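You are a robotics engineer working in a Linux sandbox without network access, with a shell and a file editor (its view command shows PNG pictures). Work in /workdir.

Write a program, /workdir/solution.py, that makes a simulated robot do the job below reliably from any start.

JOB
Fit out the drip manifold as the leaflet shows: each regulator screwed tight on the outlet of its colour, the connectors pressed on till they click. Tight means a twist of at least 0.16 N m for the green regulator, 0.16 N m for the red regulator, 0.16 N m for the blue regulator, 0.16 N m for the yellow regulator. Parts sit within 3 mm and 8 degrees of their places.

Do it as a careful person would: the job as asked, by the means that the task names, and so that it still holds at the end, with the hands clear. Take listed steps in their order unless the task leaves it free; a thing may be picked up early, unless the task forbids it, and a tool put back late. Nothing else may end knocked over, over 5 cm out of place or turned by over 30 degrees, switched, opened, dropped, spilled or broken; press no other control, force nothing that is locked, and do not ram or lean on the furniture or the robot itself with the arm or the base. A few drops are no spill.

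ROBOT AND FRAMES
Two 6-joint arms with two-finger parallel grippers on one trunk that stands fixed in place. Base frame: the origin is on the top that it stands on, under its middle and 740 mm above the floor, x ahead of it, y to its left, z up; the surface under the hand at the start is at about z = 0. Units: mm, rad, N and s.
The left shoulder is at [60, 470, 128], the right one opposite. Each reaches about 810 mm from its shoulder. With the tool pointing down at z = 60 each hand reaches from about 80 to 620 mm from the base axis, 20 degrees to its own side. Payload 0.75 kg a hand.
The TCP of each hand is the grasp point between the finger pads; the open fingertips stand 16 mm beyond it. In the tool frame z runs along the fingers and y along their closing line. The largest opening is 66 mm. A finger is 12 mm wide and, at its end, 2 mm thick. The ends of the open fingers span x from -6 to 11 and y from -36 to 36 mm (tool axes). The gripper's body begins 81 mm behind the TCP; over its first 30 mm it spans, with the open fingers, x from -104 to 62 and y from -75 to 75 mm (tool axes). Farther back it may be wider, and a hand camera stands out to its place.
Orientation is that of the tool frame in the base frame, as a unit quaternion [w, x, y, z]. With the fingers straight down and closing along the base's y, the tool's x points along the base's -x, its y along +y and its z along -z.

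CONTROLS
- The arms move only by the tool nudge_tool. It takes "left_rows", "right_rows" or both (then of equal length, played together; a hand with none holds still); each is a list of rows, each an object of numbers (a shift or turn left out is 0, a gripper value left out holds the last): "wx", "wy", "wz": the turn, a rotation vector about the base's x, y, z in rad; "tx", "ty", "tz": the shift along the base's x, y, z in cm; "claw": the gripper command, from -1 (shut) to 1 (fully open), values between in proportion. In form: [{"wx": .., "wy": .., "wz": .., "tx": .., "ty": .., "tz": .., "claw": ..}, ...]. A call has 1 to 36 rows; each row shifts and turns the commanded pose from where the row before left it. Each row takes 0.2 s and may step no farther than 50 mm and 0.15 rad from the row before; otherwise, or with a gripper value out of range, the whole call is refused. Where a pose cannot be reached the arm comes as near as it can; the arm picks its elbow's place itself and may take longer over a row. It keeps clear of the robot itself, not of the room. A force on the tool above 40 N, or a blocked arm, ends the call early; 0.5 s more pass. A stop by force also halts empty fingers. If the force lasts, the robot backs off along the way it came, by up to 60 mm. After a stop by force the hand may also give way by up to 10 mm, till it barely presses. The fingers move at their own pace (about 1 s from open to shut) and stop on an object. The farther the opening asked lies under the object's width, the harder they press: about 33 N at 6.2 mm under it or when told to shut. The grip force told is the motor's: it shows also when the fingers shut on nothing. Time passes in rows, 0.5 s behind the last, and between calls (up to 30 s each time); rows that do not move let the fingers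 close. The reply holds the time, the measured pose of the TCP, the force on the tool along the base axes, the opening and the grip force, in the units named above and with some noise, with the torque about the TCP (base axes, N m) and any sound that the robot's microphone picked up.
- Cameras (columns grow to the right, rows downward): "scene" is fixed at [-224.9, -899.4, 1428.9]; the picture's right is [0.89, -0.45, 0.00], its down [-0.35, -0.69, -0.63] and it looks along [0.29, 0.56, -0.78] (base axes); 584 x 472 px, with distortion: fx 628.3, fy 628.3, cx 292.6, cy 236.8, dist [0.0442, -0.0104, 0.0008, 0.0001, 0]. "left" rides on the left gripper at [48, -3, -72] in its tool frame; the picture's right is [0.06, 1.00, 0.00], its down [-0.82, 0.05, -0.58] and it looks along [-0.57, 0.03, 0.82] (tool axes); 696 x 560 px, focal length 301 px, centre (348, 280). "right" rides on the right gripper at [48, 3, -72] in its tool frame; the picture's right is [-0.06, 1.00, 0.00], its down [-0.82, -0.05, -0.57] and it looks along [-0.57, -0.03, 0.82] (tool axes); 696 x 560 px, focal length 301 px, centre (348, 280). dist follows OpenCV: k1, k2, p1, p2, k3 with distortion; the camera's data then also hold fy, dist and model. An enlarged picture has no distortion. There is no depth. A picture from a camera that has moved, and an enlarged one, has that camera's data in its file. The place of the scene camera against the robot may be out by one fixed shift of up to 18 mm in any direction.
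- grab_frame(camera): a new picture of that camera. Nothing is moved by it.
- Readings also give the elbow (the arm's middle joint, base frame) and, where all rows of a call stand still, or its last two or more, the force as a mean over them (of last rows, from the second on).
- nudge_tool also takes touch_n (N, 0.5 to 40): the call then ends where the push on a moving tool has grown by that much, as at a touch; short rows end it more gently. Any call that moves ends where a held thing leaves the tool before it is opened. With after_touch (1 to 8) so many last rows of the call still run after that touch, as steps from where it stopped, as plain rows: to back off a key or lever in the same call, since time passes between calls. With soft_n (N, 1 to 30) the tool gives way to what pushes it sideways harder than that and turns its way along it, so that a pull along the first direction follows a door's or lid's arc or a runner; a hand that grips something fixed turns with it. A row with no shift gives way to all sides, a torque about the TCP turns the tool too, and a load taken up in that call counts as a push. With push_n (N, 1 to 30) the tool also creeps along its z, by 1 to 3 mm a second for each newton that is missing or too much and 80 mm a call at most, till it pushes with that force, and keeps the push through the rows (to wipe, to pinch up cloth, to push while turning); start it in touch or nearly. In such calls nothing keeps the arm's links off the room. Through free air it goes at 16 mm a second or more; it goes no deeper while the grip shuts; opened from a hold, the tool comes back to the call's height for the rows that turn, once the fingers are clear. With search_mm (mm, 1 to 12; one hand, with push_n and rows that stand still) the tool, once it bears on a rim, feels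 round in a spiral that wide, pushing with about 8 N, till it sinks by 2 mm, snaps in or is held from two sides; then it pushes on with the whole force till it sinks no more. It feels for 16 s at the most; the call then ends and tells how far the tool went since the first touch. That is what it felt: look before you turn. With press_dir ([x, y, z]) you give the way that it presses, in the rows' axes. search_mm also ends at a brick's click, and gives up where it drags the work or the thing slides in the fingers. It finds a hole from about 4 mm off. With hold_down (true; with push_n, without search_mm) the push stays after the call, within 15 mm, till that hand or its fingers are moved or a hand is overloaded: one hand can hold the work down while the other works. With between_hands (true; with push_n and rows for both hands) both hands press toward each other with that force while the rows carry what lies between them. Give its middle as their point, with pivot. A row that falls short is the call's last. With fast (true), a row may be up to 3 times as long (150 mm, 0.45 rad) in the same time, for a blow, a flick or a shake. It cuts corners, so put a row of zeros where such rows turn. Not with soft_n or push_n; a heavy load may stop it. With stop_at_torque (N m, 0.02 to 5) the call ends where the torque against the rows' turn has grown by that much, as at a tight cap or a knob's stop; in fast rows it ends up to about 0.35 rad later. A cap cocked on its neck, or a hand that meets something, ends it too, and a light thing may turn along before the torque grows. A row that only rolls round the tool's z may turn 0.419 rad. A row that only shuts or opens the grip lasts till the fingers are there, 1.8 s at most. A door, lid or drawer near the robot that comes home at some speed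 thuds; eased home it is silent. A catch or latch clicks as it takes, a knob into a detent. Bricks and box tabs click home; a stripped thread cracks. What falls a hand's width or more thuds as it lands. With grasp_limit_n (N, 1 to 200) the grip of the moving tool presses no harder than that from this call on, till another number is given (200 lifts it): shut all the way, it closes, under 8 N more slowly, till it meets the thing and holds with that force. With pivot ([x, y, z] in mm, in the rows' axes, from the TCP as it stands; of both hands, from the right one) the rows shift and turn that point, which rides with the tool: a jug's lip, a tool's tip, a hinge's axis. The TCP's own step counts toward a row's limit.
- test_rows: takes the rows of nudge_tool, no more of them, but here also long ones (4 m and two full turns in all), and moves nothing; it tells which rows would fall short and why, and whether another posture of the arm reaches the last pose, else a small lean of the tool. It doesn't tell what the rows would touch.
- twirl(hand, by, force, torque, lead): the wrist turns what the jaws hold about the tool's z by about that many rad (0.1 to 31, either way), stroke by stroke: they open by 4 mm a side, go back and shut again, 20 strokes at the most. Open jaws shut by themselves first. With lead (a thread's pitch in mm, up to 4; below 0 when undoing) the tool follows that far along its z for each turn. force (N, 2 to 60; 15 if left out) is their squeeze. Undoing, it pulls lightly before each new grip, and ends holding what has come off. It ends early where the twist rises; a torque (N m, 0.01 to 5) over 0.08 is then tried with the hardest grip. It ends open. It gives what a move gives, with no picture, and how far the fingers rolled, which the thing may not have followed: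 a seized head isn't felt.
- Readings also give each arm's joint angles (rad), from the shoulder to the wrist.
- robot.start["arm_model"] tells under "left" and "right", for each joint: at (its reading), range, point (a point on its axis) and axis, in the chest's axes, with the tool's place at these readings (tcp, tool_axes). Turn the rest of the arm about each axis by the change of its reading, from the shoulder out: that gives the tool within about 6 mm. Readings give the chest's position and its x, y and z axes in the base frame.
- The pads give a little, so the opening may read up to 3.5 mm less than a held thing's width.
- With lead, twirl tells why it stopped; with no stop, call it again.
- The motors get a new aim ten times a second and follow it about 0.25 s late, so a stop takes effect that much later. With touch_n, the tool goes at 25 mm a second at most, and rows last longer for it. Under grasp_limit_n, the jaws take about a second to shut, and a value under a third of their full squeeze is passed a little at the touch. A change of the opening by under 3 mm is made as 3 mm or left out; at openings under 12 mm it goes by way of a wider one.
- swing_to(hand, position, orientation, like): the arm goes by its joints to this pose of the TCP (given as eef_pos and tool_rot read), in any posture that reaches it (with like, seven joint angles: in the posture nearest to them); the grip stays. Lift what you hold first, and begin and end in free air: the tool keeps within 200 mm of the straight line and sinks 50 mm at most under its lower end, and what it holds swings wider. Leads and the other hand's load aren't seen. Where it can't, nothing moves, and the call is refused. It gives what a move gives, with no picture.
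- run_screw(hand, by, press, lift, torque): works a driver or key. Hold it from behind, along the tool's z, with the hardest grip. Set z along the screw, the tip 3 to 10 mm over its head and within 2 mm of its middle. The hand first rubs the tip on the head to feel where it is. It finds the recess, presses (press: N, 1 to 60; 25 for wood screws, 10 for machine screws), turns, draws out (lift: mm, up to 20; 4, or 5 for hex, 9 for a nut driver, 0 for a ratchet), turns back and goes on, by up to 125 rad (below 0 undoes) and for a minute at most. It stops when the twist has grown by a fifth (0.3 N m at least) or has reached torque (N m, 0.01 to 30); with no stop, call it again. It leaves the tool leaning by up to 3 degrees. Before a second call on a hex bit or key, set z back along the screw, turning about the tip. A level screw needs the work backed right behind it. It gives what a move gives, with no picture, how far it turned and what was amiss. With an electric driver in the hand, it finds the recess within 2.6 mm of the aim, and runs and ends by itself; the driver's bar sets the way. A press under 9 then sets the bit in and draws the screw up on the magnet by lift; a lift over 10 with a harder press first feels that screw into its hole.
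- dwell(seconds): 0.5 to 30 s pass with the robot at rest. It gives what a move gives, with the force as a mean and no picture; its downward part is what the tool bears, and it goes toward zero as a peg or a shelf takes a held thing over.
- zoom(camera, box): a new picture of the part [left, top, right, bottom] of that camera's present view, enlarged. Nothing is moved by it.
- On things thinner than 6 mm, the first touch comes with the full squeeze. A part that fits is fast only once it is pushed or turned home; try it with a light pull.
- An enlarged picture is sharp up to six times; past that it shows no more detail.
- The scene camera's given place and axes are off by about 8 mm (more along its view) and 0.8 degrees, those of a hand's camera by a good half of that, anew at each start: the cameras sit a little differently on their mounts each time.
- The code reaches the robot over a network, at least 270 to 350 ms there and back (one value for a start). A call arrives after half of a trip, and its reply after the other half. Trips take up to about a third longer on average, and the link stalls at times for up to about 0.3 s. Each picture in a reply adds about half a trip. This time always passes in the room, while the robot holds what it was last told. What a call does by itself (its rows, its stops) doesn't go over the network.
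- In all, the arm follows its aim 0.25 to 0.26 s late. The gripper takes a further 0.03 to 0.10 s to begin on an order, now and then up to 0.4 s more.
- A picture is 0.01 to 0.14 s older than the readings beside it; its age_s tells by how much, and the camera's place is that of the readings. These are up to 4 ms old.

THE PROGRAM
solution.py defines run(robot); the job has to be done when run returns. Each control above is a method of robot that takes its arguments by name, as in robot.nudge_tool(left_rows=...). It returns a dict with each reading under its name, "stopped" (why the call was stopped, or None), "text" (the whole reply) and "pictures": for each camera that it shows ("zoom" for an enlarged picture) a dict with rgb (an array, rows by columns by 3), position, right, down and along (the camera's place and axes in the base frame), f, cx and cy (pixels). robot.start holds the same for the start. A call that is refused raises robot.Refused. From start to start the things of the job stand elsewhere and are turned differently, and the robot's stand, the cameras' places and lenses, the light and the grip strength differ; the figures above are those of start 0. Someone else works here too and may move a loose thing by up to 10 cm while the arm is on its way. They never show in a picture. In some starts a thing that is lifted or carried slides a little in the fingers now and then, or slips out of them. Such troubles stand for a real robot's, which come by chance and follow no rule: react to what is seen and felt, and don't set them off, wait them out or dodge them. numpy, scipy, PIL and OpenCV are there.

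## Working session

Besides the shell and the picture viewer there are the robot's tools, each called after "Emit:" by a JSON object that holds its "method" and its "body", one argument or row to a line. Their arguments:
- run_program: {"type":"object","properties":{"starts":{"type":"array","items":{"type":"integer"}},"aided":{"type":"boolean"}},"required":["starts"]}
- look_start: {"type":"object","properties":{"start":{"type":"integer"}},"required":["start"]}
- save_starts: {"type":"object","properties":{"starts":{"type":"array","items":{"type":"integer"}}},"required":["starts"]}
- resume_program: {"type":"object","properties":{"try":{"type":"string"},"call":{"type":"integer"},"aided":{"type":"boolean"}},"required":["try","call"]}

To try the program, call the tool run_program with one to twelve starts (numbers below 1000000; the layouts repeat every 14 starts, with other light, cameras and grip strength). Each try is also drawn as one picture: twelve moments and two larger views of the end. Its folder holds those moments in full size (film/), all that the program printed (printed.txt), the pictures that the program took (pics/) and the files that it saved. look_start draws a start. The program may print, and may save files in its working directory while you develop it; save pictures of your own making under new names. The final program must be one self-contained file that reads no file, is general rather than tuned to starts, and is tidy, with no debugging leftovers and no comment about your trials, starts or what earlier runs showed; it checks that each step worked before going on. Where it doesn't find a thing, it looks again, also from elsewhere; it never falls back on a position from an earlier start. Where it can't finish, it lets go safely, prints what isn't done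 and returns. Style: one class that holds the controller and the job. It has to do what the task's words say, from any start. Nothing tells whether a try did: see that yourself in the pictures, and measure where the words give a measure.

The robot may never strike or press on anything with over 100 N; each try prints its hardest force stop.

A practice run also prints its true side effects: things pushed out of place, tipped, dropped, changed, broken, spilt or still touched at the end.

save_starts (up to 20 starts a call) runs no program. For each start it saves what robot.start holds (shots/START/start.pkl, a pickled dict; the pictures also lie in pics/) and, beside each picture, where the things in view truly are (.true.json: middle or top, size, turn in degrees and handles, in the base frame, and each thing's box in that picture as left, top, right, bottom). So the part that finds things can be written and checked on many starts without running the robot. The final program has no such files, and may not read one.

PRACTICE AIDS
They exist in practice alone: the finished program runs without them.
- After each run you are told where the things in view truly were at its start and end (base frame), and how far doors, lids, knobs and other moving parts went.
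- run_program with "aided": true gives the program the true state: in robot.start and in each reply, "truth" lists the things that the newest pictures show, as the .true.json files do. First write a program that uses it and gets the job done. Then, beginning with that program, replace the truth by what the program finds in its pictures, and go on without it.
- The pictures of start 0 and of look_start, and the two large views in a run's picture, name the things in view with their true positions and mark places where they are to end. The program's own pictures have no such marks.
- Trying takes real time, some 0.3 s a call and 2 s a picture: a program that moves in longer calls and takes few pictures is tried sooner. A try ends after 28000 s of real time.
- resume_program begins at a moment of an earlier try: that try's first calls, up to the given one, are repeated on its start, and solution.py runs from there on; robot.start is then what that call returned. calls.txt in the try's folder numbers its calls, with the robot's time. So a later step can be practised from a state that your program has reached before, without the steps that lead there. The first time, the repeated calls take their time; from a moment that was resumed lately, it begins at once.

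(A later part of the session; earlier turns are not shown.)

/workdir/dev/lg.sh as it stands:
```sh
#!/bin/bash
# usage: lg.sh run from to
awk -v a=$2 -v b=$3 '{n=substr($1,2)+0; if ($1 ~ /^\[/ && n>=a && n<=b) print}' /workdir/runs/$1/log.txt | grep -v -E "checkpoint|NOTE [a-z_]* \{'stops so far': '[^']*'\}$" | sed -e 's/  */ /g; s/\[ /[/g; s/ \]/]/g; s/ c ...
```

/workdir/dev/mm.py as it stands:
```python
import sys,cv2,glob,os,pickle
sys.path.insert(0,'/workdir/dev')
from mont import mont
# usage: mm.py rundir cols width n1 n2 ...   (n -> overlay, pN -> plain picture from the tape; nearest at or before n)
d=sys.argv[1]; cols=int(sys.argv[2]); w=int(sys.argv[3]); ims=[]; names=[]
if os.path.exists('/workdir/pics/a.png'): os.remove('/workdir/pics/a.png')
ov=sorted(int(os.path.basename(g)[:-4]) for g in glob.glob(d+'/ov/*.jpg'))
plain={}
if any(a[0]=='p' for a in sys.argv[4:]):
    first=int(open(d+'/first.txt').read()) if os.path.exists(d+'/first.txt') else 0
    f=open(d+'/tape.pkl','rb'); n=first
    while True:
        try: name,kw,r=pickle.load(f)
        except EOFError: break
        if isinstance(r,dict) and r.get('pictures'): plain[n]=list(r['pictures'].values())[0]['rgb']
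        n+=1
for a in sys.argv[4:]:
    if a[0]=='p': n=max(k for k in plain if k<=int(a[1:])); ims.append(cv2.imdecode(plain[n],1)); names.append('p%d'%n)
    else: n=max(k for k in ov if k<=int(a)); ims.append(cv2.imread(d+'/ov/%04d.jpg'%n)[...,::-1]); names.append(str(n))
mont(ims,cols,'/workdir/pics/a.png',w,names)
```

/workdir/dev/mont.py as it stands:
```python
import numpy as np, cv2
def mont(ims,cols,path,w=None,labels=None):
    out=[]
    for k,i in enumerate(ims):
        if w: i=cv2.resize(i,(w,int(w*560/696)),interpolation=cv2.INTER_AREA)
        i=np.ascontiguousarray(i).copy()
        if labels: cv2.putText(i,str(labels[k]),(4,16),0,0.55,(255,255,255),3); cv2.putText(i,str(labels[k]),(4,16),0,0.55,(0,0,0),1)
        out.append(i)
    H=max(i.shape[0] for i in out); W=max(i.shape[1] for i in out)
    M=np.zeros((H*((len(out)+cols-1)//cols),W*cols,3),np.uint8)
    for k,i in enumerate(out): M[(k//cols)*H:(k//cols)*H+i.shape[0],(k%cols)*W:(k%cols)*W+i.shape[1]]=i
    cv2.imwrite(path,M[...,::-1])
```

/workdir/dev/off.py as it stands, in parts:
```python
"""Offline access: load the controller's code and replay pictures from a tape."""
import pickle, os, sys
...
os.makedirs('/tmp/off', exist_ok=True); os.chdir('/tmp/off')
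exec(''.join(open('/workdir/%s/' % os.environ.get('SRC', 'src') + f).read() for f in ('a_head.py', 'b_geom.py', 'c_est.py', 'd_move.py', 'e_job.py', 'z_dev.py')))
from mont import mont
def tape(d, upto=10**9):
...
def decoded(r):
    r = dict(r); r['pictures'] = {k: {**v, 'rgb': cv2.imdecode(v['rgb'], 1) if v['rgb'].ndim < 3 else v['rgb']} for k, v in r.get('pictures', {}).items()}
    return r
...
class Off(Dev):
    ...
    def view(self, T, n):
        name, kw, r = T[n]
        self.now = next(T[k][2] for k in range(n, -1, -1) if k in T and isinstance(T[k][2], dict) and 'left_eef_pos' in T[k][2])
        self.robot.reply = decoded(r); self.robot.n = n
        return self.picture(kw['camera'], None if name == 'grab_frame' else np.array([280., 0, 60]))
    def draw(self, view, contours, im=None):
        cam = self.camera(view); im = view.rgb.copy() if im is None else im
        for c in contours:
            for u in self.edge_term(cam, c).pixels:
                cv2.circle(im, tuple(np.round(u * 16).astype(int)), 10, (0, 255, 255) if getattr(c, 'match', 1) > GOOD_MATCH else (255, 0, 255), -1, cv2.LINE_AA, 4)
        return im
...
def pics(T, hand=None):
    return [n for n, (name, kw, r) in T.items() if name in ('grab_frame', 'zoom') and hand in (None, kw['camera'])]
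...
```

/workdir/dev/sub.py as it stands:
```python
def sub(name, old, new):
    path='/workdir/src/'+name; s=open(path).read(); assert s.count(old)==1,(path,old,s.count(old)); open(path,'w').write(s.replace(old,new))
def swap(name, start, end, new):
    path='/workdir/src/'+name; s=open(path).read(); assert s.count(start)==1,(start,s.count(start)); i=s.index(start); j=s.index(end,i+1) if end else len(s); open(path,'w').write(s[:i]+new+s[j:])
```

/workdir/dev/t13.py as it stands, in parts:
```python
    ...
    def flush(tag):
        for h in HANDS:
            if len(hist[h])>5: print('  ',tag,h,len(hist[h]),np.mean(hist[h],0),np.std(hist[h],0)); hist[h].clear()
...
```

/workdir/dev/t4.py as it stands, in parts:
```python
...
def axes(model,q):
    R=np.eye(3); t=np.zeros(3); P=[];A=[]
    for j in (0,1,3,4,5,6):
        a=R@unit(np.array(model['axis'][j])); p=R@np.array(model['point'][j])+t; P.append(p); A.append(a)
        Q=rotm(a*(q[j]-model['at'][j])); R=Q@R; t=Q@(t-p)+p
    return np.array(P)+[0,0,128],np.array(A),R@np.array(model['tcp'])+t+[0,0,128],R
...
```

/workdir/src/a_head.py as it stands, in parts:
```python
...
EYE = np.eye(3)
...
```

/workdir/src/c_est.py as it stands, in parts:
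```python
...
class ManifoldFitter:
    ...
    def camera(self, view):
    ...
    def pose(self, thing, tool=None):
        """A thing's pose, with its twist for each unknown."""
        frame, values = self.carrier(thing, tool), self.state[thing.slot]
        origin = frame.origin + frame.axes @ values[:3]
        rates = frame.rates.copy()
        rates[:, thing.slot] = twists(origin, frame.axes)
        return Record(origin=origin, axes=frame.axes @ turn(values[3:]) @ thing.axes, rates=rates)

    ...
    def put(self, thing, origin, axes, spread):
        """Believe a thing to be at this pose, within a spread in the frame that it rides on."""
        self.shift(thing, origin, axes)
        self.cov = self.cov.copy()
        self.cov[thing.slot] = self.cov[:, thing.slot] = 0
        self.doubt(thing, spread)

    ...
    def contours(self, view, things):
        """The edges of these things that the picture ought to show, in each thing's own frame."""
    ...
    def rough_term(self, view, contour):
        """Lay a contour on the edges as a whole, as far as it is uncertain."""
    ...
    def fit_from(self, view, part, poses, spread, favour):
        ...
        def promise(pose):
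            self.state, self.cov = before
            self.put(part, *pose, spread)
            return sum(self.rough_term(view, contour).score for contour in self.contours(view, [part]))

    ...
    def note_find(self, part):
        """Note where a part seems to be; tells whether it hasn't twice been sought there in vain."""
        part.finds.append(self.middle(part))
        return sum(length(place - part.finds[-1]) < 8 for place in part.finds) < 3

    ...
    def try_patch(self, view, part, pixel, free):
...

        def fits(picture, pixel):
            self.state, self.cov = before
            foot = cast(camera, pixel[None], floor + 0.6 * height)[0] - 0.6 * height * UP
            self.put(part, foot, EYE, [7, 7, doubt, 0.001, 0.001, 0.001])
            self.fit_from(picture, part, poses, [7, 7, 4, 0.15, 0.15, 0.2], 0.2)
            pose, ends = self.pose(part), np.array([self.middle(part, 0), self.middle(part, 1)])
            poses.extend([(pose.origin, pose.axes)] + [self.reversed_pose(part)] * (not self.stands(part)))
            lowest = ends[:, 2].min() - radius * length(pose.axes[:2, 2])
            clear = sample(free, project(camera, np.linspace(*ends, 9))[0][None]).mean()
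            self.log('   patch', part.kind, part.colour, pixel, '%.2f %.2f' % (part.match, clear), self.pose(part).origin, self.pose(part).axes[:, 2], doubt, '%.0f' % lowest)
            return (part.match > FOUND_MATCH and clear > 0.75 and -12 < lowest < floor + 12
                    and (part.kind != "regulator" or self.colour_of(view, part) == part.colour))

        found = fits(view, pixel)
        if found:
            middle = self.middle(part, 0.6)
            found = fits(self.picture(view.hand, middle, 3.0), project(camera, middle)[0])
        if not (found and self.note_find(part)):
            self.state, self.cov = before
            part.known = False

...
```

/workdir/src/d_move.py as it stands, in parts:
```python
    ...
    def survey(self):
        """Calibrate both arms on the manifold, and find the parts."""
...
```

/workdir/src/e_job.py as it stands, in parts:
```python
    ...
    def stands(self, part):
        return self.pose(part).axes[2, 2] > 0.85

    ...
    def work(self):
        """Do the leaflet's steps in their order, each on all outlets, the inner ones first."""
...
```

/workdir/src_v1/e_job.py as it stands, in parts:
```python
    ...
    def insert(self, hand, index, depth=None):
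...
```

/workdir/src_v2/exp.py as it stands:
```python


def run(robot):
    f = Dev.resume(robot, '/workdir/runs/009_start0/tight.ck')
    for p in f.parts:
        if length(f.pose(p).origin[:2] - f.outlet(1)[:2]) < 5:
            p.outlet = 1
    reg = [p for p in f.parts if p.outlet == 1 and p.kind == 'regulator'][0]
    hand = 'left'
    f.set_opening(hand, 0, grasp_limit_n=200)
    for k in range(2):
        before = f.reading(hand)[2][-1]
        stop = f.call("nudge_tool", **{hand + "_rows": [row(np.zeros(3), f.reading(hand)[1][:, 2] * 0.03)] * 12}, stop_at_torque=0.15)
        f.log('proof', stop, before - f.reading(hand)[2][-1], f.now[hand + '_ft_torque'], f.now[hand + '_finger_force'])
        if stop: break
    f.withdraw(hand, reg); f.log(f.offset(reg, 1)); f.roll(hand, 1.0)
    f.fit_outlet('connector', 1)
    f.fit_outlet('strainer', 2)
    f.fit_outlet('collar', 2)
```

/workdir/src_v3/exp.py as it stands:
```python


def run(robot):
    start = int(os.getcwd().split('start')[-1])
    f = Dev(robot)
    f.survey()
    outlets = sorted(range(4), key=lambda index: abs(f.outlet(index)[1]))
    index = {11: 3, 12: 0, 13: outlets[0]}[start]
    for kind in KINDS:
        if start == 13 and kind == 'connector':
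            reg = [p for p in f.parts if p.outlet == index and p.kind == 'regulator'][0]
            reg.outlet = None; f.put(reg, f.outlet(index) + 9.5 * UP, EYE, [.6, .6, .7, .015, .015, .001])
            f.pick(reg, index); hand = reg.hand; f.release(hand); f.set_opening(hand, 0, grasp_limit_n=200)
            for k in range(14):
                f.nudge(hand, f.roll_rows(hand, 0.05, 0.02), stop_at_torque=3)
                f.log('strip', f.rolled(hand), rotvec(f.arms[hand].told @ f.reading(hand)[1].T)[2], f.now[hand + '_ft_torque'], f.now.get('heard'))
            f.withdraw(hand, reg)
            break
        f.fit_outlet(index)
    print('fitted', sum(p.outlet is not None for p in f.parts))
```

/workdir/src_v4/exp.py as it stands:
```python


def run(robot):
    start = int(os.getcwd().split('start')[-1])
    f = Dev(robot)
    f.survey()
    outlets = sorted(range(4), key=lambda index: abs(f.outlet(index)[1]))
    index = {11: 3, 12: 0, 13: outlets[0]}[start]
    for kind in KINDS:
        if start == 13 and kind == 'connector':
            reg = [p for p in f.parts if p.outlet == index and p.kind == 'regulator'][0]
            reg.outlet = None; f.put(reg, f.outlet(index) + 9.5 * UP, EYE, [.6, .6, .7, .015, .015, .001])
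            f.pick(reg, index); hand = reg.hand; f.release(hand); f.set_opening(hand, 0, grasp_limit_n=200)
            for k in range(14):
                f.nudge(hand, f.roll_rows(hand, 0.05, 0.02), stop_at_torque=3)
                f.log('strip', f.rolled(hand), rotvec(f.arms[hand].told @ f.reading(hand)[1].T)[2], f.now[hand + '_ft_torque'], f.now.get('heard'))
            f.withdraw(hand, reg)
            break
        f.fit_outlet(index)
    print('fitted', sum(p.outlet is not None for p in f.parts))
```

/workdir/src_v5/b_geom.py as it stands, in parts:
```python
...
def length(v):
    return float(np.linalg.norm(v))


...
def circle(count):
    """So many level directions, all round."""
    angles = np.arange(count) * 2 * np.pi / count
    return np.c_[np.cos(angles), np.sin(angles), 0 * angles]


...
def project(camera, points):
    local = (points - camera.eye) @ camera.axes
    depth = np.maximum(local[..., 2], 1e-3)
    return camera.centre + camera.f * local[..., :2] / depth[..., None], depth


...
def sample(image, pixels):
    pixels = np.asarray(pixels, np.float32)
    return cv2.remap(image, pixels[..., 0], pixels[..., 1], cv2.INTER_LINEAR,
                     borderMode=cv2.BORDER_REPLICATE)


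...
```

```bash
cd /workdir; python3 - <<'E'
import sys; sys.path.insert(0,'dev')
from mont import mont
import cv2
c=[('015_start17',21),('015_start17',25),('015_start17',28),('015_start18',40),('015_start18',54),('015_start24',34),('015_start24',49),('015_start15',37)]
mont([cv2.imread('runs/%s/ov/%04d.jpg'%x)[...,::-1] for x in c],4,'/workdir/pics/a.png',480,c)
E
dev/lg.sh 015_start18 53 54; dev/lg.sh 015_start18 39 40;  dev/lg.sh 015_start17 20 28
```

```text
[53 62] try strainer white 0.85 [224.14 213.74 9.]
[53 62] patch strainer white [293.45 103.07] 0.85 1.00 [224.14 213.74 9.] [0. -0. 1.] 0.1 9
[53 62] try strainer white 0.62 [294.1 213.55 8.99]
[53 62] patch strainer white [298. 189.] 0.62 1.00 [294.1 213.55 8.99] [-0. 0. 1.] 0.1 9
[54 62] try strainer white 0.14 [294.09 213.55 9.]
[54 62] try strainer white 0.86 [303.16 209.11 13.07]
[54 62] patch strainer white [295.78 194.53] 0.86 1.00 [303.16 209.11 13.07] [-0.36 0.16 0.92] 0.1 10
[39 43] try collar red 0.93 [364.78 -272.98 8.99]
[39 43] patch collar red [335.17 252.58] 0.93 1.00 [364.78 -272.98 8.99] [-0. -0. 1.] 0.1 9
[39 43] try regulator red 0.20 [404.81 -261.76 9.]
[39 43] try regulator red 0.34 [435.4 -272.22 -11.06]
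[39 43] try regulator red 0.26 [435.4 -254.71 -11.06]
[39 43] try regulator red 0.19 [456.13 -282.4 11.24]
[39 43] try regulator red 0.30 [385.49 -263.47 43.26]
[39 43] patch regulator red [347. 300.] 0.00 1.00 [404.81 -261.76 9.] [0. 0. 1.] 0.1 9
[39 43] try collar red 0.78 [434.55 -271.96 8.99]
[39 43] patch collar red [347. 300.] 0.78 1.00 [434.55 -271.96 8.99] [0. 0. 1.] 0.1 9
[40 43] try collar red 0.40 [434.55 -271.96 9.]
[40 43] try collar red 0.67 [435.57 -271.82 4.06]
[40 43] try collar red 0.88 [438.92 -272.13 14.4]
[40 43] patch collar red [340.91 301.85] 0.88 1.00 [438.92 -272.13 14.4] [-0.98 0.12 0.18] 0.1 2
[20 26] fit right man0.96 man0.94 fin0.97
[20 26] try connector dark 0.89 [362.35 -288.22 8.99]
[20 26] patch connector dark [317. 257.] 0.89 1.00 [362.35 -288.22 8.99] [-0. 0. 1.] 0.1 9
[21 26] try connector dark 0.17 [362.34 -288.22 9.]
[21 26] try connector dark 0.34 [362.35 -288.22 8.99]
[21 26] try connector dark 0.38 [350.1 -291.14 -7.95]
[21 26] try connector dark 0.37 [358.6 -302.85 -7.95]
[21 26] try connector dark 0.53 [382.12 -295.38 -2.13]
[21 26] patch connector dark [318.39 266.36] 0.53 1.00 [382.12 -295.38 -2.13] [-0.35 0.09 0.93] 0.1 -7
[21 26] try connector dark 0.70 [289.8 -289.69 8.99]
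[21 26] patch connector dark [314. 197.] 0.70 1.00 [289.8 -289.69 8.99] [-0. 0. 1.] 0.1 9
[22 26] try connector dark 0.84 [291.07 -289.57 9.01]
[22 26] patch connector dark [313.84 205.02] 0.84 1.00 [291.07 -289.57 9.01] [0. -0. 1.] 0.1 9
[22 26] try connector dark 0.89 [426.09 -292.81 8.99]
[22 26] patch connector dark [323. 312.] 0.89 1.00 [426.09 -292.81 8.99] [-0. -0. 1.] 0.1 9
[23 26] try connector dark 0.86 [429.36 -291.85 9.01]
[23 26] patch connector dark [325.96 322.27] 0.86 1.00 [429.36 -291.85 9.01] [0. -0. 1.] 0.1 9
[23 26] try connector dark 0.81 [218.52 -288.52 9.]
[23 26] patch connector dark [305. 105.] 0.81 1.00 [218.52 -288.52 9.] [-0. 0. 1.] 0.1 9
[24 26] try connector dark 0.82 [219.84 -288.82 9.]
[24 26] patch connector dark [304.52 115.52] 0.82 1.00 [219.84 -288.82 9.] [0. 0. 1.] 0.1 9
[24 26] try regulator red 0.14 [219.42 -232.58 9.]
[24 26] try regulator red 0.26 [233.52 -221.64 -11.06]
[24 26] try regulator red 0.21 [233.52 -239.15 -11.06]
[24 26] try regulator red 0.40 [216.87 -216.23 -11.06]
[24 26] try regulator red 0.32 [206.58 -230.39 -11.06]
[24 26] patch regulator red [380. 113.] 0.00 1.00 [219.42 -232.58 9.] [0. 0. 1.] 0.1 9
[24 26] try collar red 0.75 [221.09 -224.85 9.]
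[24 26] patch collar red [380. 113.] 0.75 1.00 [221.09 -224.85 9.] [-0. -0. 1.] 0.1 9
[25 26] try collar red 0.26 [221.09 -224.85 9.]
[25 26] try collar red 0.54 [218.07 -225. 15.5]
[25 26] try collar red 0.85 [221.78 -224.16 14.76]
[25 26] patch collar red [385.49 110.76] 0.85 1.00 [221.78 -224.16 14.76] [-0.13 -0.16 0.98] 0.1 12
[25 26] try regulator red 0.21 [280.2 -222.54 9.]
[25 26] try regulator red 0.33 [299.83 -210.61 -11.06]
[25 26] try regulator red 0.33 [299.83 -228.11 -11.06]
[25 26] try regulator red 0.24 [283.18 -205.2 -11.06]
[25 26] try regulator red 0.18 [272.89 -219.36 -11.06]
[25 26] patch regulator red [393. 194.] 0.00 1.00 [280.2 -222.54 9.] [0. 0. 1.] 0.1 9
[25 26] try collar red 0.97 [291.12 -224.69 9.]
[25 26] patch collar red [393. 194.] 0.97 1.00 [291.12 -224.69 9.] [0. -0. 1.] 0.1 9
[26 26] try collar red 0.42 [291.12 -224.69 9.]
[26 26] try collar red 0.32 [291.9 -220.13 14.47]
[26 26] try collar red 0.34 [291.12 -224.69 9.]
[26 26] try collar red 0.48 [287.16 -224.92 10.86]
[26 26] try collar red 0.53 [290.14 -224.66 20.78]
[26 26] patch collar red [385.8 194.19] 0.42 1.00 [291.12 -224.69 9.] [0. 0. 1.] 0.1 9
[26 26] try regulator red 0.21 [338.48 -224.04 9.]
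[26 26] try regulator red 0.36 [363.46 -229.76 -11.06]
[26 26] try regulator red 0.41 [363.46 -212.25 -11.06]
[26 26] try regulator red 0.27 [313.55 -221.01 43.26]
[26 26] try regulator red 0.25 [346.81 -206.84 -11.06]
[26 26] patch regulator red [390. 255.] 0.00 1.00 [338.48 -224.04 9.] [0. 0. 1.] 0.1 9
[26 26] try collar red 0.98 [360.46 -225.68 8.99]
[26 26] patch collar red [390. 255.] 0.98 1.00 [360.46 -225.68 8.99] [0. 0. 1.] 0.1 9
[27 26] try collar red 0.94 [360.76 -226.51 9.]
[27 26] patch collar red [384.27 257.7] 0.94 1.00 [360.76 -226.51 9.] [0. -0. 1.] 0.1 9
[27 26] try regulator red 0.20 [400.25 -222.81 9.]
[27 26] try regulator red 0.32 [430.9 -210.92 -11.06]
[27 26] try regulator red 0.18 [451.64 -200.75 11.24]
[27 26] try regulator red 0.27 [451.64 -238.6 11.24]
[27 26] try regulator red 0.30 [430.9 -228.43 -11.06]
[27 26] patch regulator red [390. 306.] 0.00 1.00 [400.25 -222.81 9.] [0. 0. 1.] 0.1 9
[27 26] try collar red 0.93 [430.21 -226.1 8.99]
[27 26] patch collar red [390. 306.] 0.93 1.00 [430.21 -226.1 8.99] [0. 0. 1.] 0.1 9
[28 26] try collar red 0.24 [430.2 -226.1 9.]
[28 26] try collar red 0.66 [434.65 -225.6 -0.94]
[28 26] try collar red 0.37 [430.21 -226.1 8.99]
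[28 26] try collar red 0.63 [424.27 -226.77 18.03]
[28 26] try collar red 0.35 [431.06 -218.87 21.4]
[28 26] patch collar red [383.4 307.99] 0.63 1.00 [424.27 -226.77 18.03] [0.87 0.11 -0.48] 0.1 1
```

View /workdir/pics/a.png

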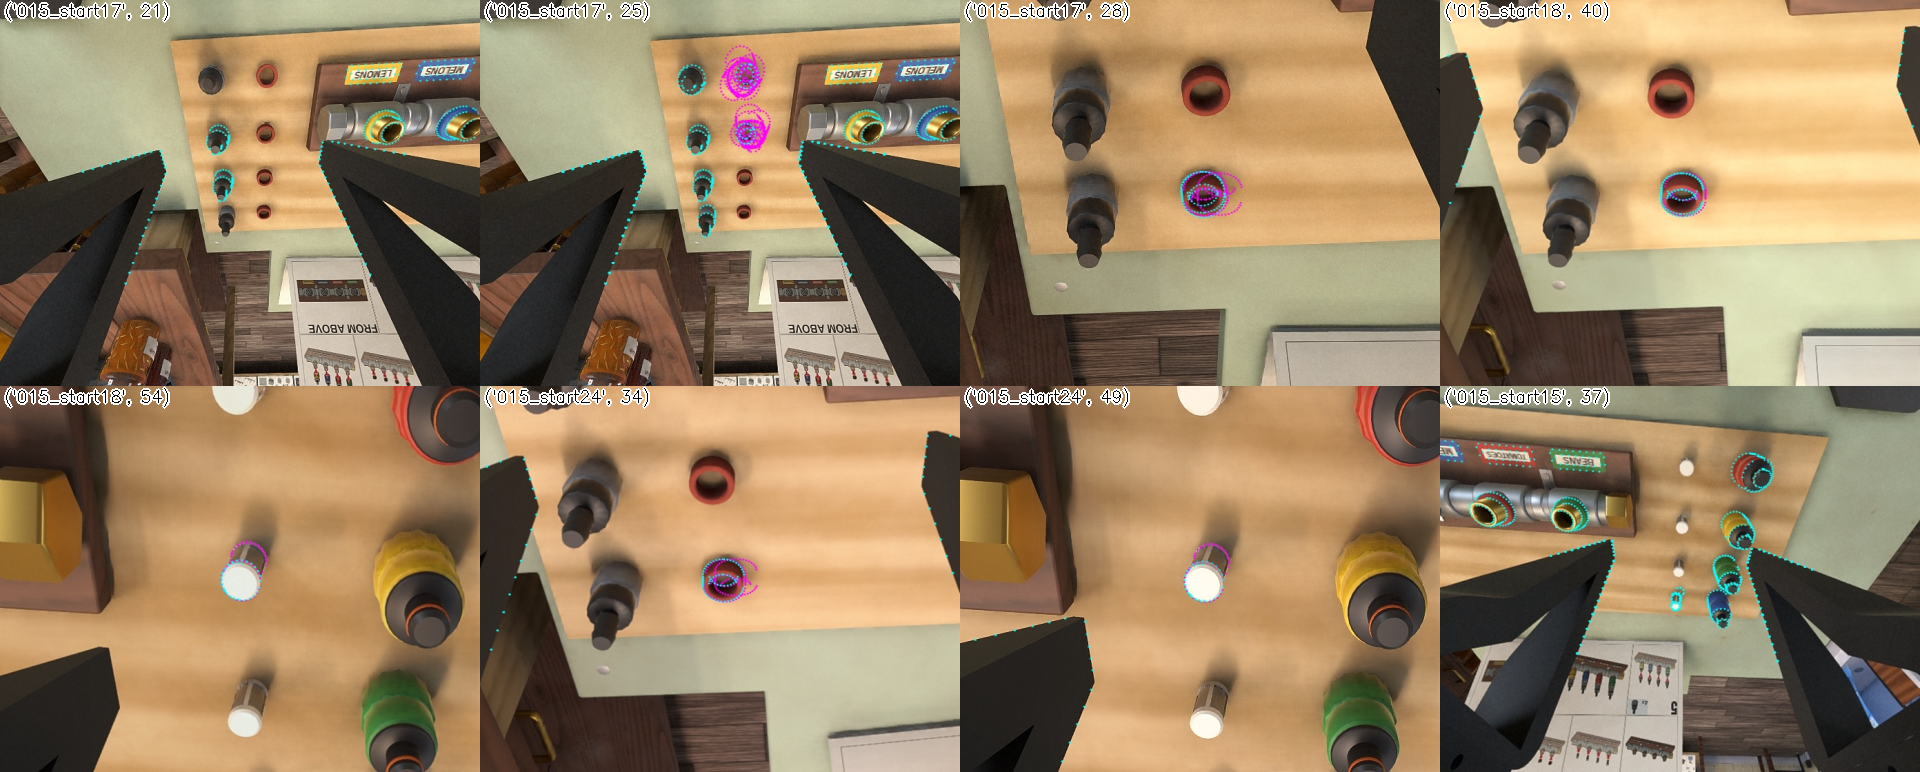

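```bash
cd /workdir; PYTHONPATH=dev python3 - <<'E'
from sub import *
sub('c_est.py', "def fits(picture, pixel):", "def fits(picture, pixel, spread):")
sub('c_est.py', "self.put(part, foot, EYE, [7, 7, doubt, 0.001, 0.001, 0.001])", "self.put(part, foot, EYE, [spread, spread, doubt, 0.001, 0.001, 0.001])")
sub('c_est.py', "found = fits(view, pixel)", "found = fits(view, pixel, 7)")
sub('c_est.py', "project(camera, middle)[0])\n        if not (found", "project(camera, middle)[0],\n                         1 if self.stands(part) else 3)\n        if not (found")
E
cat > dev/t18.py <<'E'
exec(open('/workdir/dev/off.py').read())
import glob
for run in sys.argv[1:]:
    T=tape(run,75); f=Off(decoded(T[0][2])); f.verbose=int(os.environ.get('V',0))
    frames=iter([n for n in pics(T) if T[n][0]=='grab_frame']); cur={}
    def look(hand,*vp):
        n=next(frames); cur['z']=[]
        for k in range(n+1,10**4):
            if k not in T or T[k][0]!='zoom': break
            cur['z'].append(f.view(T,k))
        cur['v']=f.view(T,n); assert cur['v'].hand==hand; return cur['v']
    real=f.picture
    def picture(hand,at=None,zoom=2.0):
        if zoom!=3.0: return real(hand,at,zoom)
        best=[z for z in cur['z'] if (abs(project(f.camera(z),at)[0]-z.size/2)<z.size/2-70).all()]
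        return min(best,key=lambda z:length(project(f.camera(z),at)[0]-z.size/2)) if best else cur['v']
    f.picture=picture; f.go_and_look=look; t=time.process_time(); f.survey()
    M=f.pose(f.manifold); print(run,'cpu %.0f'%(time.process_time()-t))
    for p in f.parts:
        P = f.pose(p); o = (P.origin - M.origin) @ M.axes + [280, 0, 9]
        r = {'strainer': 245, 'regulator': 320, 'collar': -240, 'connector': -305}[p.kind]
        if not p.known or P.axes[2, 2] < 0.995 or abs(o[1] - r) > 6 or abs((o[0] - 195) % 70 - 35) > 6 or abs(o[2] - 9) > 2.5:
            print('   ODD', p.kind, p.colour, p.known, o, P.axes[:, 2])
E
(timeout 560 python3 dev/t18.py 015_start{15,17,18,19} 013_start{14,16,20,23} > /tmp/a.txt 2>&1 &  timeout 560 python3 dev/t18.py 015_start{21,22,24,25} 014_start{26,27,28,30} > /tmp/b.txt 2>&1; wait); cat /tmp/a.txt /tmp/b.txt
```

```text
015_start15 cpu 39
015_start17 cpu 47
   ODD connector dark True [ 382.38 -307.95   12.05] [-0.4   0.1   0.91]
015_start18 cpu 25
015_start19 cpu 62
   ODD strainer white True [ 572.74 -309.55   25.53] [ 0.01 -1.   -0.  ]
013_start14 cpu 42
013_start16 cpu 37
013_start20 cpu 41
013_start23 cpu 55
   ODD strainer white True [ 594.84 -230.01   18.28] [-0.91  0.05 -0.41]
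015_start21 cpu 52
015_start22 cpu 54
015_start24 cpu 47
015_start25 cpu 49
014_start26 cpu 41
014_start27 cpu 39
014_start28 cpu 33
014_start30 cpu 41
```

```bash
cd /workdir; V=1 python3 dev/t18.py 015_start17 2>&1 | grep -E "connector" | head -14 | cut -c1-150;  V=1 python3 dev/t18.py 015_start19 2>&1 | grep -E "patch strainer" | head -14 | cut -c1-150; python3 dev/mm.py runs/015_start17 3 640 p20 p21 p22
```

```text
   try connector dark 0.89 [ 362.35 -288.22    8.99]
   patch connector dark [317. 257.] 0.89 1.00 [ 362.35 -288.22    8.99] [-0.  0.  1.] 0.1 9
   try connector dark 0.18 [ 362.34 -288.22    9.  ]
   try connector dark 0.34 [ 362.35 -288.22    8.99]
   try connector dark 0.38 [ 350.1  -291.14   -7.95]
   try connector dark 0.37 [ 358.6  -302.85   -7.95]
   try connector dark 0.53 [ 382.12 -295.38   -2.13]
   patch connector dark [318.39 266.36] 0.53 1.00 [ 382.12 -295.38   -2.13] [-0.35  0.09  0.93] 0.1 -7
   try connector dark 0.70 [ 289.8  -289.69    8.99]
   patch connector dark [314. 197.] 0.70 1.00 [ 289.8  -289.69    8.99] [-0.  0.  1.] 0.1 9
   try connector dark 0.85 [ 289.86 -289.69    9.01]
   patch connector dark [313.84 205.02] 0.85 1.00 [ 289.86 -289.69    9.01] [ 0. -0.  1.] 0.1 9
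   try connector dark 0.89 [ 429.28 -291.86    8.99]
   patch connector dark [323. 312.] 0.89 1.00 [ 429.28 -291.86    8.99] [-0. -0.  1.] 0.1 9
   patch strainer white [269. 308.] 0.00 1.00 [ 417.69 -358.73    9.  ] [0. 0. 1.] 3.0 9
   patch strainer white [312. 246.] 0.59 1.00 [ 420.96 -361.96   23.29] [ 0.18 -0.89 -0.41] 3.0 3
   patch strainer white [295.49 248.59] 0.00 1.00 [ 418.68 -374.32    9.  ] [0. 0. 1.] 3.0 9
   patch strainer white [380. 318.] 0.54 1.00 [ 558.97 -328.49    9.97] [-0.42  0.8   0.42] 3.0 3
   patch strainer white [392.89 319.07] 0.62 1.00 [ 558.29 -298.87   25.54] [ 0.02 -1.   -0.  ] 3.0 17
   patch strainer white [357. 268.] 0.00 1.00 [ 461.16 -326.44    9.  ] [0. 0. 1.] 3.0 9
   patch strainer white [352. 298.] 0.73 1.00 [442.2  257.94  -1.25] [ 0.15 -0.07  0.99] 0.1 -3
   patch strainer white [347.76 307.04] 0.75 1.00 [435.62 257.09   9.  ] [ 0. -0.  1.] 0.1 9
   patch strainer white [355. 249.] 0.85 1.00 [386.19 259.88  10.25] [-0.91 -0.06  0.41] 0.1 3
   patch strainer white [353.84 252.11] 0.75 1.00 [365.75 258.47   9.01] [ 0. -0.  1.] 0.1 9
   patch strainer white [375.  84.] 0.89 1.00 [226.39 260.98   8.99] [-0. -0.  1.] 0.1 9
   patch strainer white [369.61  97.1 ] 0.94 1.00 [226.31 261.32   9.  ] [ 0. -0.  1.] 0.1 9
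```

View /workdir/pics/a.png

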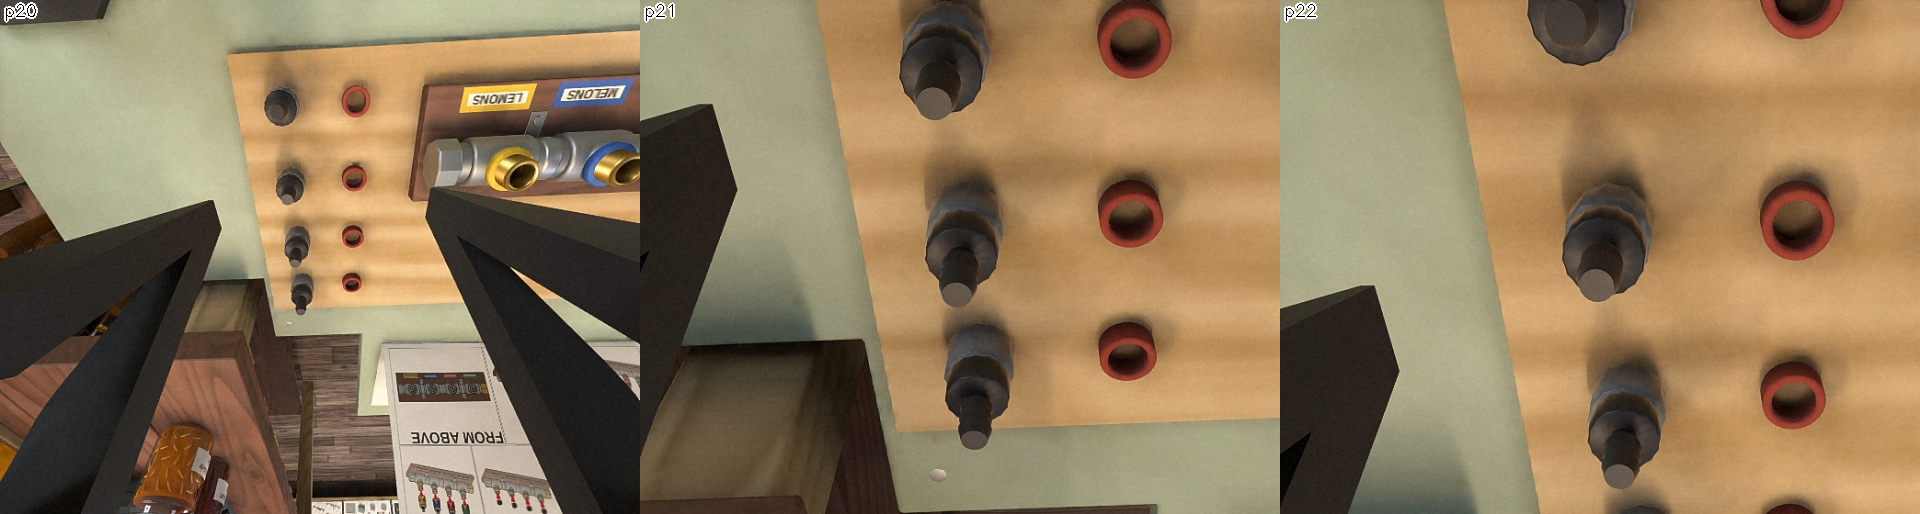

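```bash
cd /workdir; cat > /tmp/dbg.py <<'E'
src=open('/workdir/dev/t18.py').read()
exec(src.split('import glob')[0])
class Stop(Exception): pass
orig=Off.rough_term; of=Off.fit_finely; cnt=[0]
def rough(self,view,c):
    t=orig(self,view,c)
    if view.scale<0.4:
        var=((t.shifts @ (t.rates @ self.cov @ t.rates.T)) * t.shifts).sum(1)
        print('rough',view.scale,view.f,view.centre,'sd',np.sqrt(var.max()),'per_mm',t.per_mm,'n',len(t.pixels),'off',abs(t.offsets).max(),t.score)
        ims.append(self.draw(view,[c]))
    return t
def fine(self,view,cs,prior,radii):
    if view.scale<0.4: ims.append(self.draw(view,cs))
    r=of(self,view,cs,prior,radii)
    if view.scale<0.4:
        ims.append(self.draw(view,cs)); print([c.match for c in cs]); raise Stop
    return r
ims=[]; Off.rough_term=rough; Off.fit_finely=fine
try: exec('import glob'+src.split('import glob')[1])
except Stop: mont([i[120:420,200:500] for i in ims],3,'/workdir/pics/a.png',600,list(range(len(ims))))
E
python3 /tmp/dbg.py 015_start17
```

```text
rough 0.333000333000333 900.9 [425.4 299. ] sd 22.773544743980246 per_mm 2.9423430099550996 n 239 off 12.38142747629434 0.013087127
[np.float32(0.18085094), np.float32(0.91614115)]
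```

View /workdir/pics/a.png

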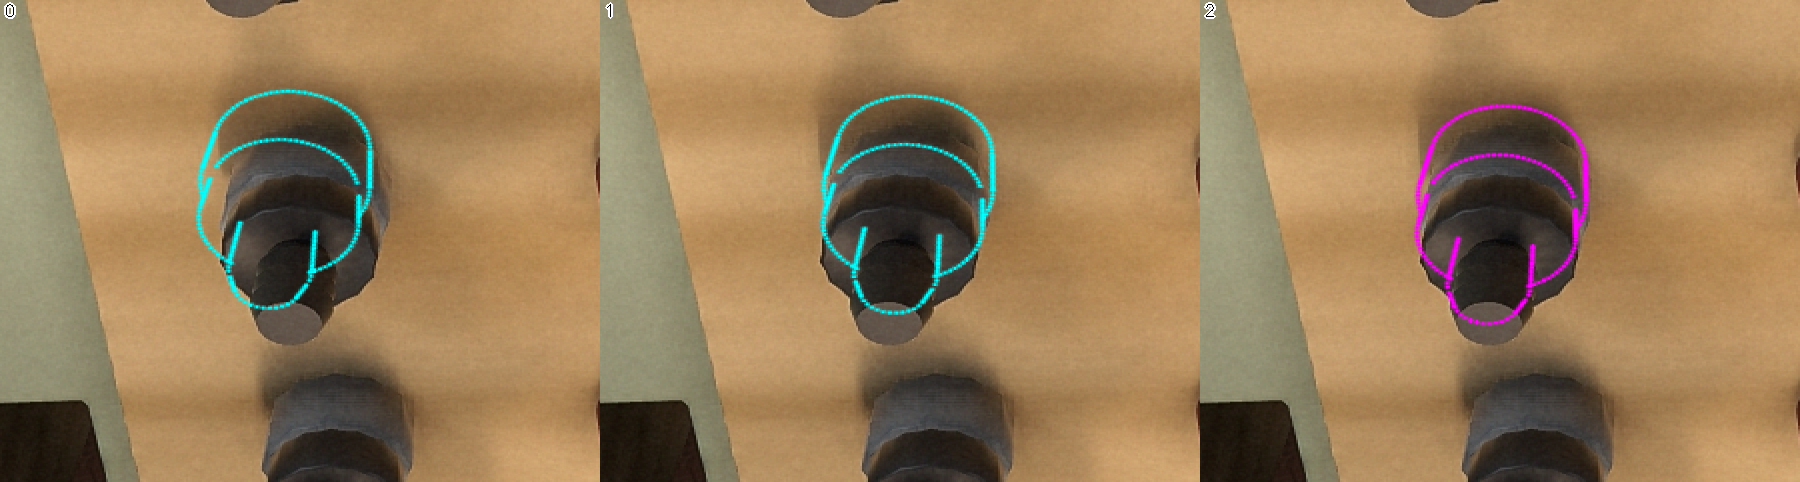

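```bash
cd /workdir; PYTHONPATH=dev python3 - <<'E'
from sub import *
sub('c_est.py', "def fits(picture, pixel, spread):", "def fits(picture, pixel):")
sub('c_est.py', "self.put(part, foot, EYE, [spread, spread, doubt, 0.001, 0.001, 0.001])", "self.put(part, foot, EYE, [7, 7, doubt, 0.001, 0.001, 0.001])")
swap('c_est.py', "        found = fits(view, pixel, 7)", "            self.state, self.cov = before\n            part.known = False", '''        found = fits(view, pixel)
        if found:
            middle = self.middle(part, 0.6)
            found = fits(self.picture(view.hand, middle, 3.0), project(self.camera(view), middle)[0])
        if not (found and self.note_find(part)):
''')
sub('c_est.py', "clear = sample(free, project(camera, np.linspace(*ends, 9))[0][None]).mean()", "clear = sample(free, project(self.camera(view), np.linspace(*ends, 9))[0][None]).mean()")
E
(timeout 560 python3 dev/t18.py 015_start{15,17,18,19} 013_start{14,16,20,23} > /tmp/a.txt 2>&1 &  timeout 560 python3 dev/t18.py 015_start{21,22,24,25} 014_start{26,27,28,30} > /tmp/b.txt 2>&1; wait); cat /tmp/a.txt /tmp/b.txt
```

```text
015_start15 cpu 39
015_start17 cpu 40
   ODD collar red True [ 432.35 -240.83   17.62] [ 0.98  0.13 -0.18]
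015_start18 cpu 53
   ODD strainer white True [309.42 240.2   13.32] [-0.36  0.16  0.92]
   ODD collar red True [ 296.21 -240.03   14.07] [0.35 0.01 0.93]
   ODD collar red True [ 446.42 -240.53   12.14] [-0.98  0.11  0.19]
015_start19 cpu 77
   ODD strainer white True [ 559.09 -314.42   17.68] [ 0.46 -0.72 -0.52]
013_start14 cpu 48
   ODD collar red True [ 441.8  -239.65    9.88] [-0.27 -0.09  0.96]
   ODD collar red True [ 230.64 -239.65   14.82] [-0.18 -0.13  0.97]
013_start16 cpu 43
   ODD collar red True [ 440.79 -239.99    5.74] [0.14 0.   0.99]
013_start20 cpu 54
013_start23 cpu 39
   ODD strainer white True [306.99 241.29  13.91] [-0.27  0.13  0.95]
   ODD strainer white True [ 595.11 -229.85   16.66] [-0.92  0.04 -0.38]
   ODD collar red True [ 448.3  -240.56   10.06] [-0.97  0.09  0.2 ]
015_start21 cpu 54
   ODD collar red True [ 436.33 -240.18   19.55] [-0.33 -0.01  0.95]
015_start22 cpu 78
   ODD strainer white True [299.74 238.04  10.24] [0.   0.23 0.97]
   ODD strainer white True [231.63 242.2   12.23] [-0.06  0.11  0.99]
   ODD collar red True [ 440.72 -240.17   10.25] [-0.31  0.03  0.95]
015_start24 cpu 55
   ODD strainer white True [309.27 240.5   13.49] [-0.35  0.16  0.92]
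015_start25 cpu 46
   ODD collar red True [ 432.99 -241.17   17.35] [ 0.98  0.11 -0.19]
014_start26 cpu 44
   ODD collar red True [ 300.49 -239.51   15.03] [-0.37  0.01  0.93]
014_start27 cpu 63
014_start28 cpu 46
   ODD collar red True [ 431.21 -241.15   18.94] [ 0.98  0.15 -0.15]
014_start30 cpu 22
   ODD collar red True [ 230.54 -239.18   14.34] [-0.14 -0.14  0.98]
```

```bash
cd /workdir; cat > /tmp/dbg.py <<'E'
src=open('/workdir/dev/t18.py').read()
exec(src.split('import glob')[0])
orig=Off.rough_term; of=Off.fit; 
def fit(self,view,things):
    if view.scale>0.4 or len(things)>1 or self.pose(things[0]).axes[2,2]<0.9999: return of(self,view,things)
    cs=self.contours(view,things)
    if not cs: return of(self,view,things)
    t=self.rough_term(view,cs[0]); a=self.draw(view,cs); c=t.pixels.mean(0).astype(int)
    sh=np.linalg.lstsq(t.normals,t.offsets,rcond=None)[0]
    r=of(self,view,things)
    if things[0].match<0.55 and len(ims)<12 and things[0].kind!='regulator':
        for u in t.pixels+sh: cv2.circle(a,tuple(np.round(u*16).astype(int)),10,(255,255,0),-1,cv2.LINE_AA,4)
        print(things[0].kind,things[0].match,sh,t.score)
        a=np.pad(a,((80,80),(80,80),(0,0))); ims.append(a[c[1]:c[1]+160,c[0]:c[0]+160])
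    return r
ims=[]; Off.fit=fit
exec('import glob'+src.split('import glob')[1])
mont(ims,4,'/workdir/pics/a.png',400,list(range(len(ims))))
E
python3 /tmp/dbg.py 015_start18 013_start14
```

```text
collar 0.2944359 [ 6.02 -9.02] 0.012251809
collar 0.34093913 [  3.01 -18.05] 0.012119743
collar 0.40395847 [  6.01 -15.01] 0.010928524
collar 0.3160434 [ -9.03 -27.08] 0.014687805
strainer 0.1335118 [ 18.02 -42.04] 0.012284042
015_start18 cpu 23
   ODD strainer white True [309.42 240.2   13.32] [-0.36  0.16  0.92]
   ODD collar red True [ 296.21 -240.03   14.07] [0.35 0.01 0.93]
   ODD collar red True [ 446.42 -240.53   12.14] [-0.98  0.11  0.19]
collar 0.30332354 [ -0.   -24.07] 0.015794206
collar 0.17830545 [ -3.01 -21.06] 0.015721494
collar 0.41869128 [  3.01 -12.03] 0.011097208
collar 0.21877283 [  0.   -15.04] 0.011295524
013_start14 cpu 20
   ODD collar red True [ 441.8  -239.65    9.88] [-0.27 -0.09  0.96]
   ODD collar red True [ 230.64 -239.65   14.82] [-0.18 -0.13  0.97]
```

View /workdir/pics/a.png

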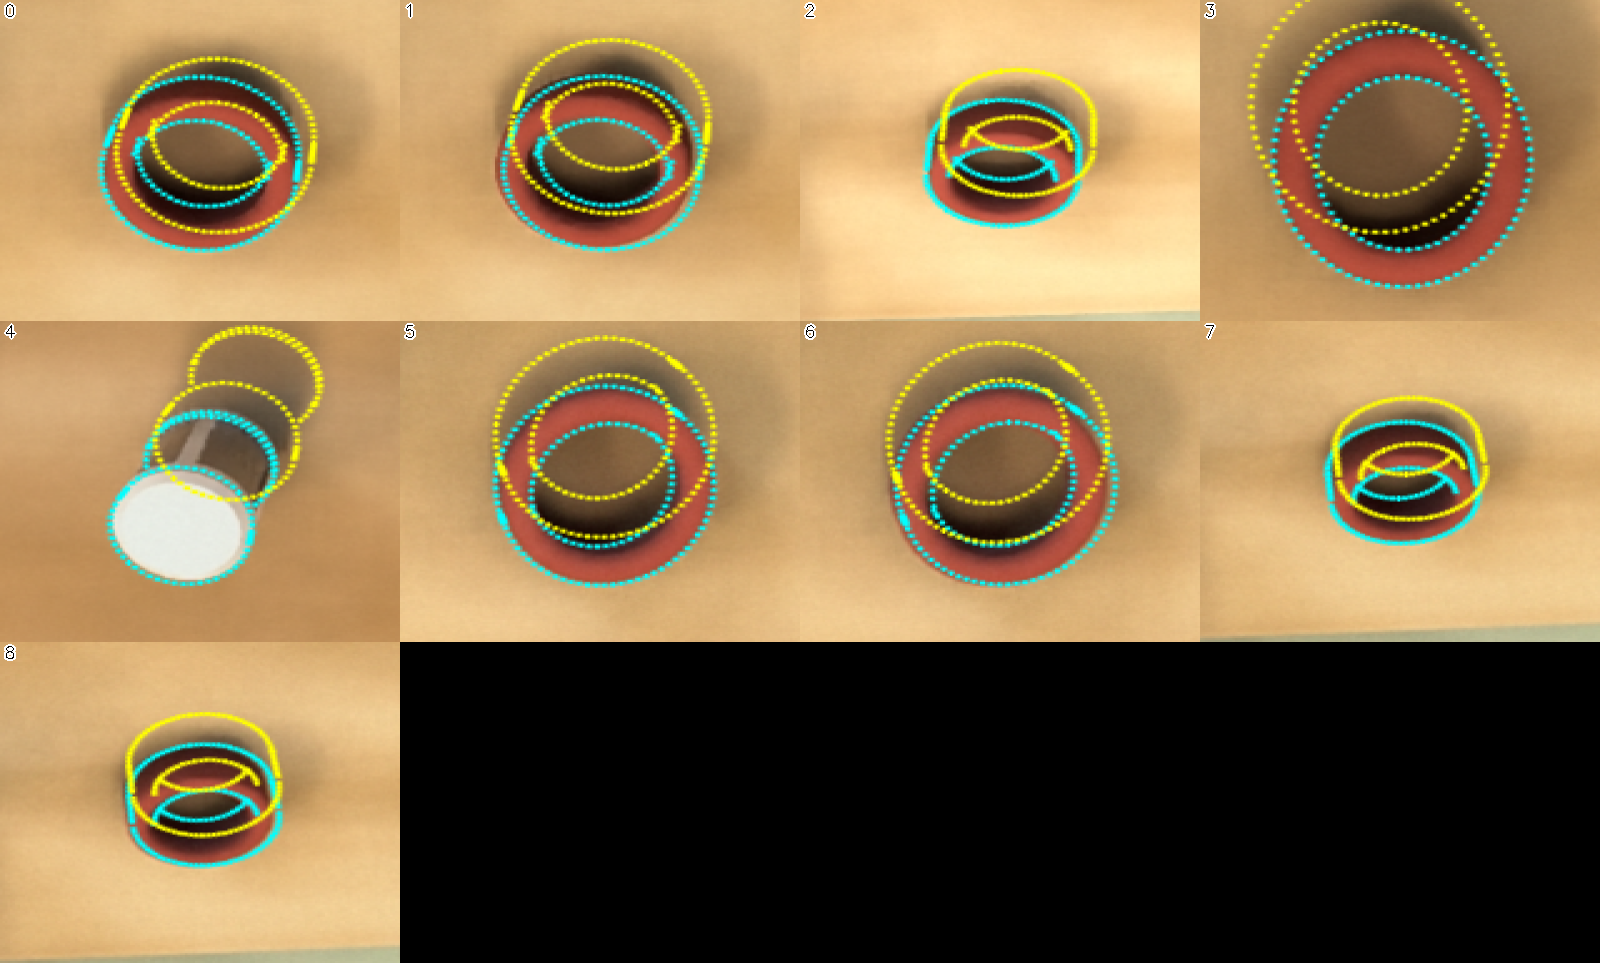

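```bash
cd /workdir; cat > dev/t19.py <<'E'
"""Replay a run from its tape with the code that made it, and keep samples of good fits."""
exec(open('/workdir/dev/off.py').read())
import copy
exec(open('/workdir/%s/exp.py' % os.environ['SRC']).read())
run = sys.argv[1]; T = tape(run)
class Replay:
    class Refused(Exception): pass
    def __init__(self): self.start = decoded(T[0][2]); self.n = 0
    def __getattr__(self, name):
        def call(**kw):
            self.n += 1
            assert T[self.n][0] == name, (self.n, name, T[self.n][0])
            return decoded(T[self.n][2]) if name in ('zoom', 'grab_frame') else T[self.n][2]
        return call
out = open('/tmp/samples_%s.pkl' % run, 'wb')
class R(Dropper):
    OVERLAY = False
    def __init__(self): ManifoldFitter.__init__(self, Replay())
    def log(self, *a): pass
    def save(self, name): pass
    def fit_from(self, view, part, *a):
        ok = super().fit_from(view, part, *a)
        if ok and part.match > 0.62:
            d = {k: v for k, v in vars(self).items() if k not in ('robot', 'now')}
            d['now'] = {k: v for k, v in self.now.items() if k != 'pictures'}
            v = Record(**{**vars(view), 'maps': None, 'masks': None, 'image': None, 'rgb': None})
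            pickle.dump((self.robot.n, d, v, [p is part for p in self.parts].index(True), cv2.imencode('.png', view.rgb)[1]), out); out.flush()
        return ok
f = R(); f.rng = np.random.default_rng(int(run.split('start')[-1])); f.chance = 0.55
try: f.work()
finally: print(run, f.robot.n, len(T))
E
(SRC=src_v5 timeout 570 python3 dev/t19.py 014_start24 > /tmp/a.txt 2>&1 & SRC=src_v5 timeout 570 python3 dev/t19.py 014_start27 > /tmp/b.txt 2>&1; wait); tail -3 /tmp/a.txt /tmp/b.txt; ls -la /tmp/samples*
```

```text
-rw-r--r-- 1 agent agent 194332522 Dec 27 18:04 /tmp/samples_014_start24.pkl
-rw-r--r-- 1 agent agent 109356400 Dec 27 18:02 /tmp/samples_014_start27.pkltail: option used in invalid context -- 3
```

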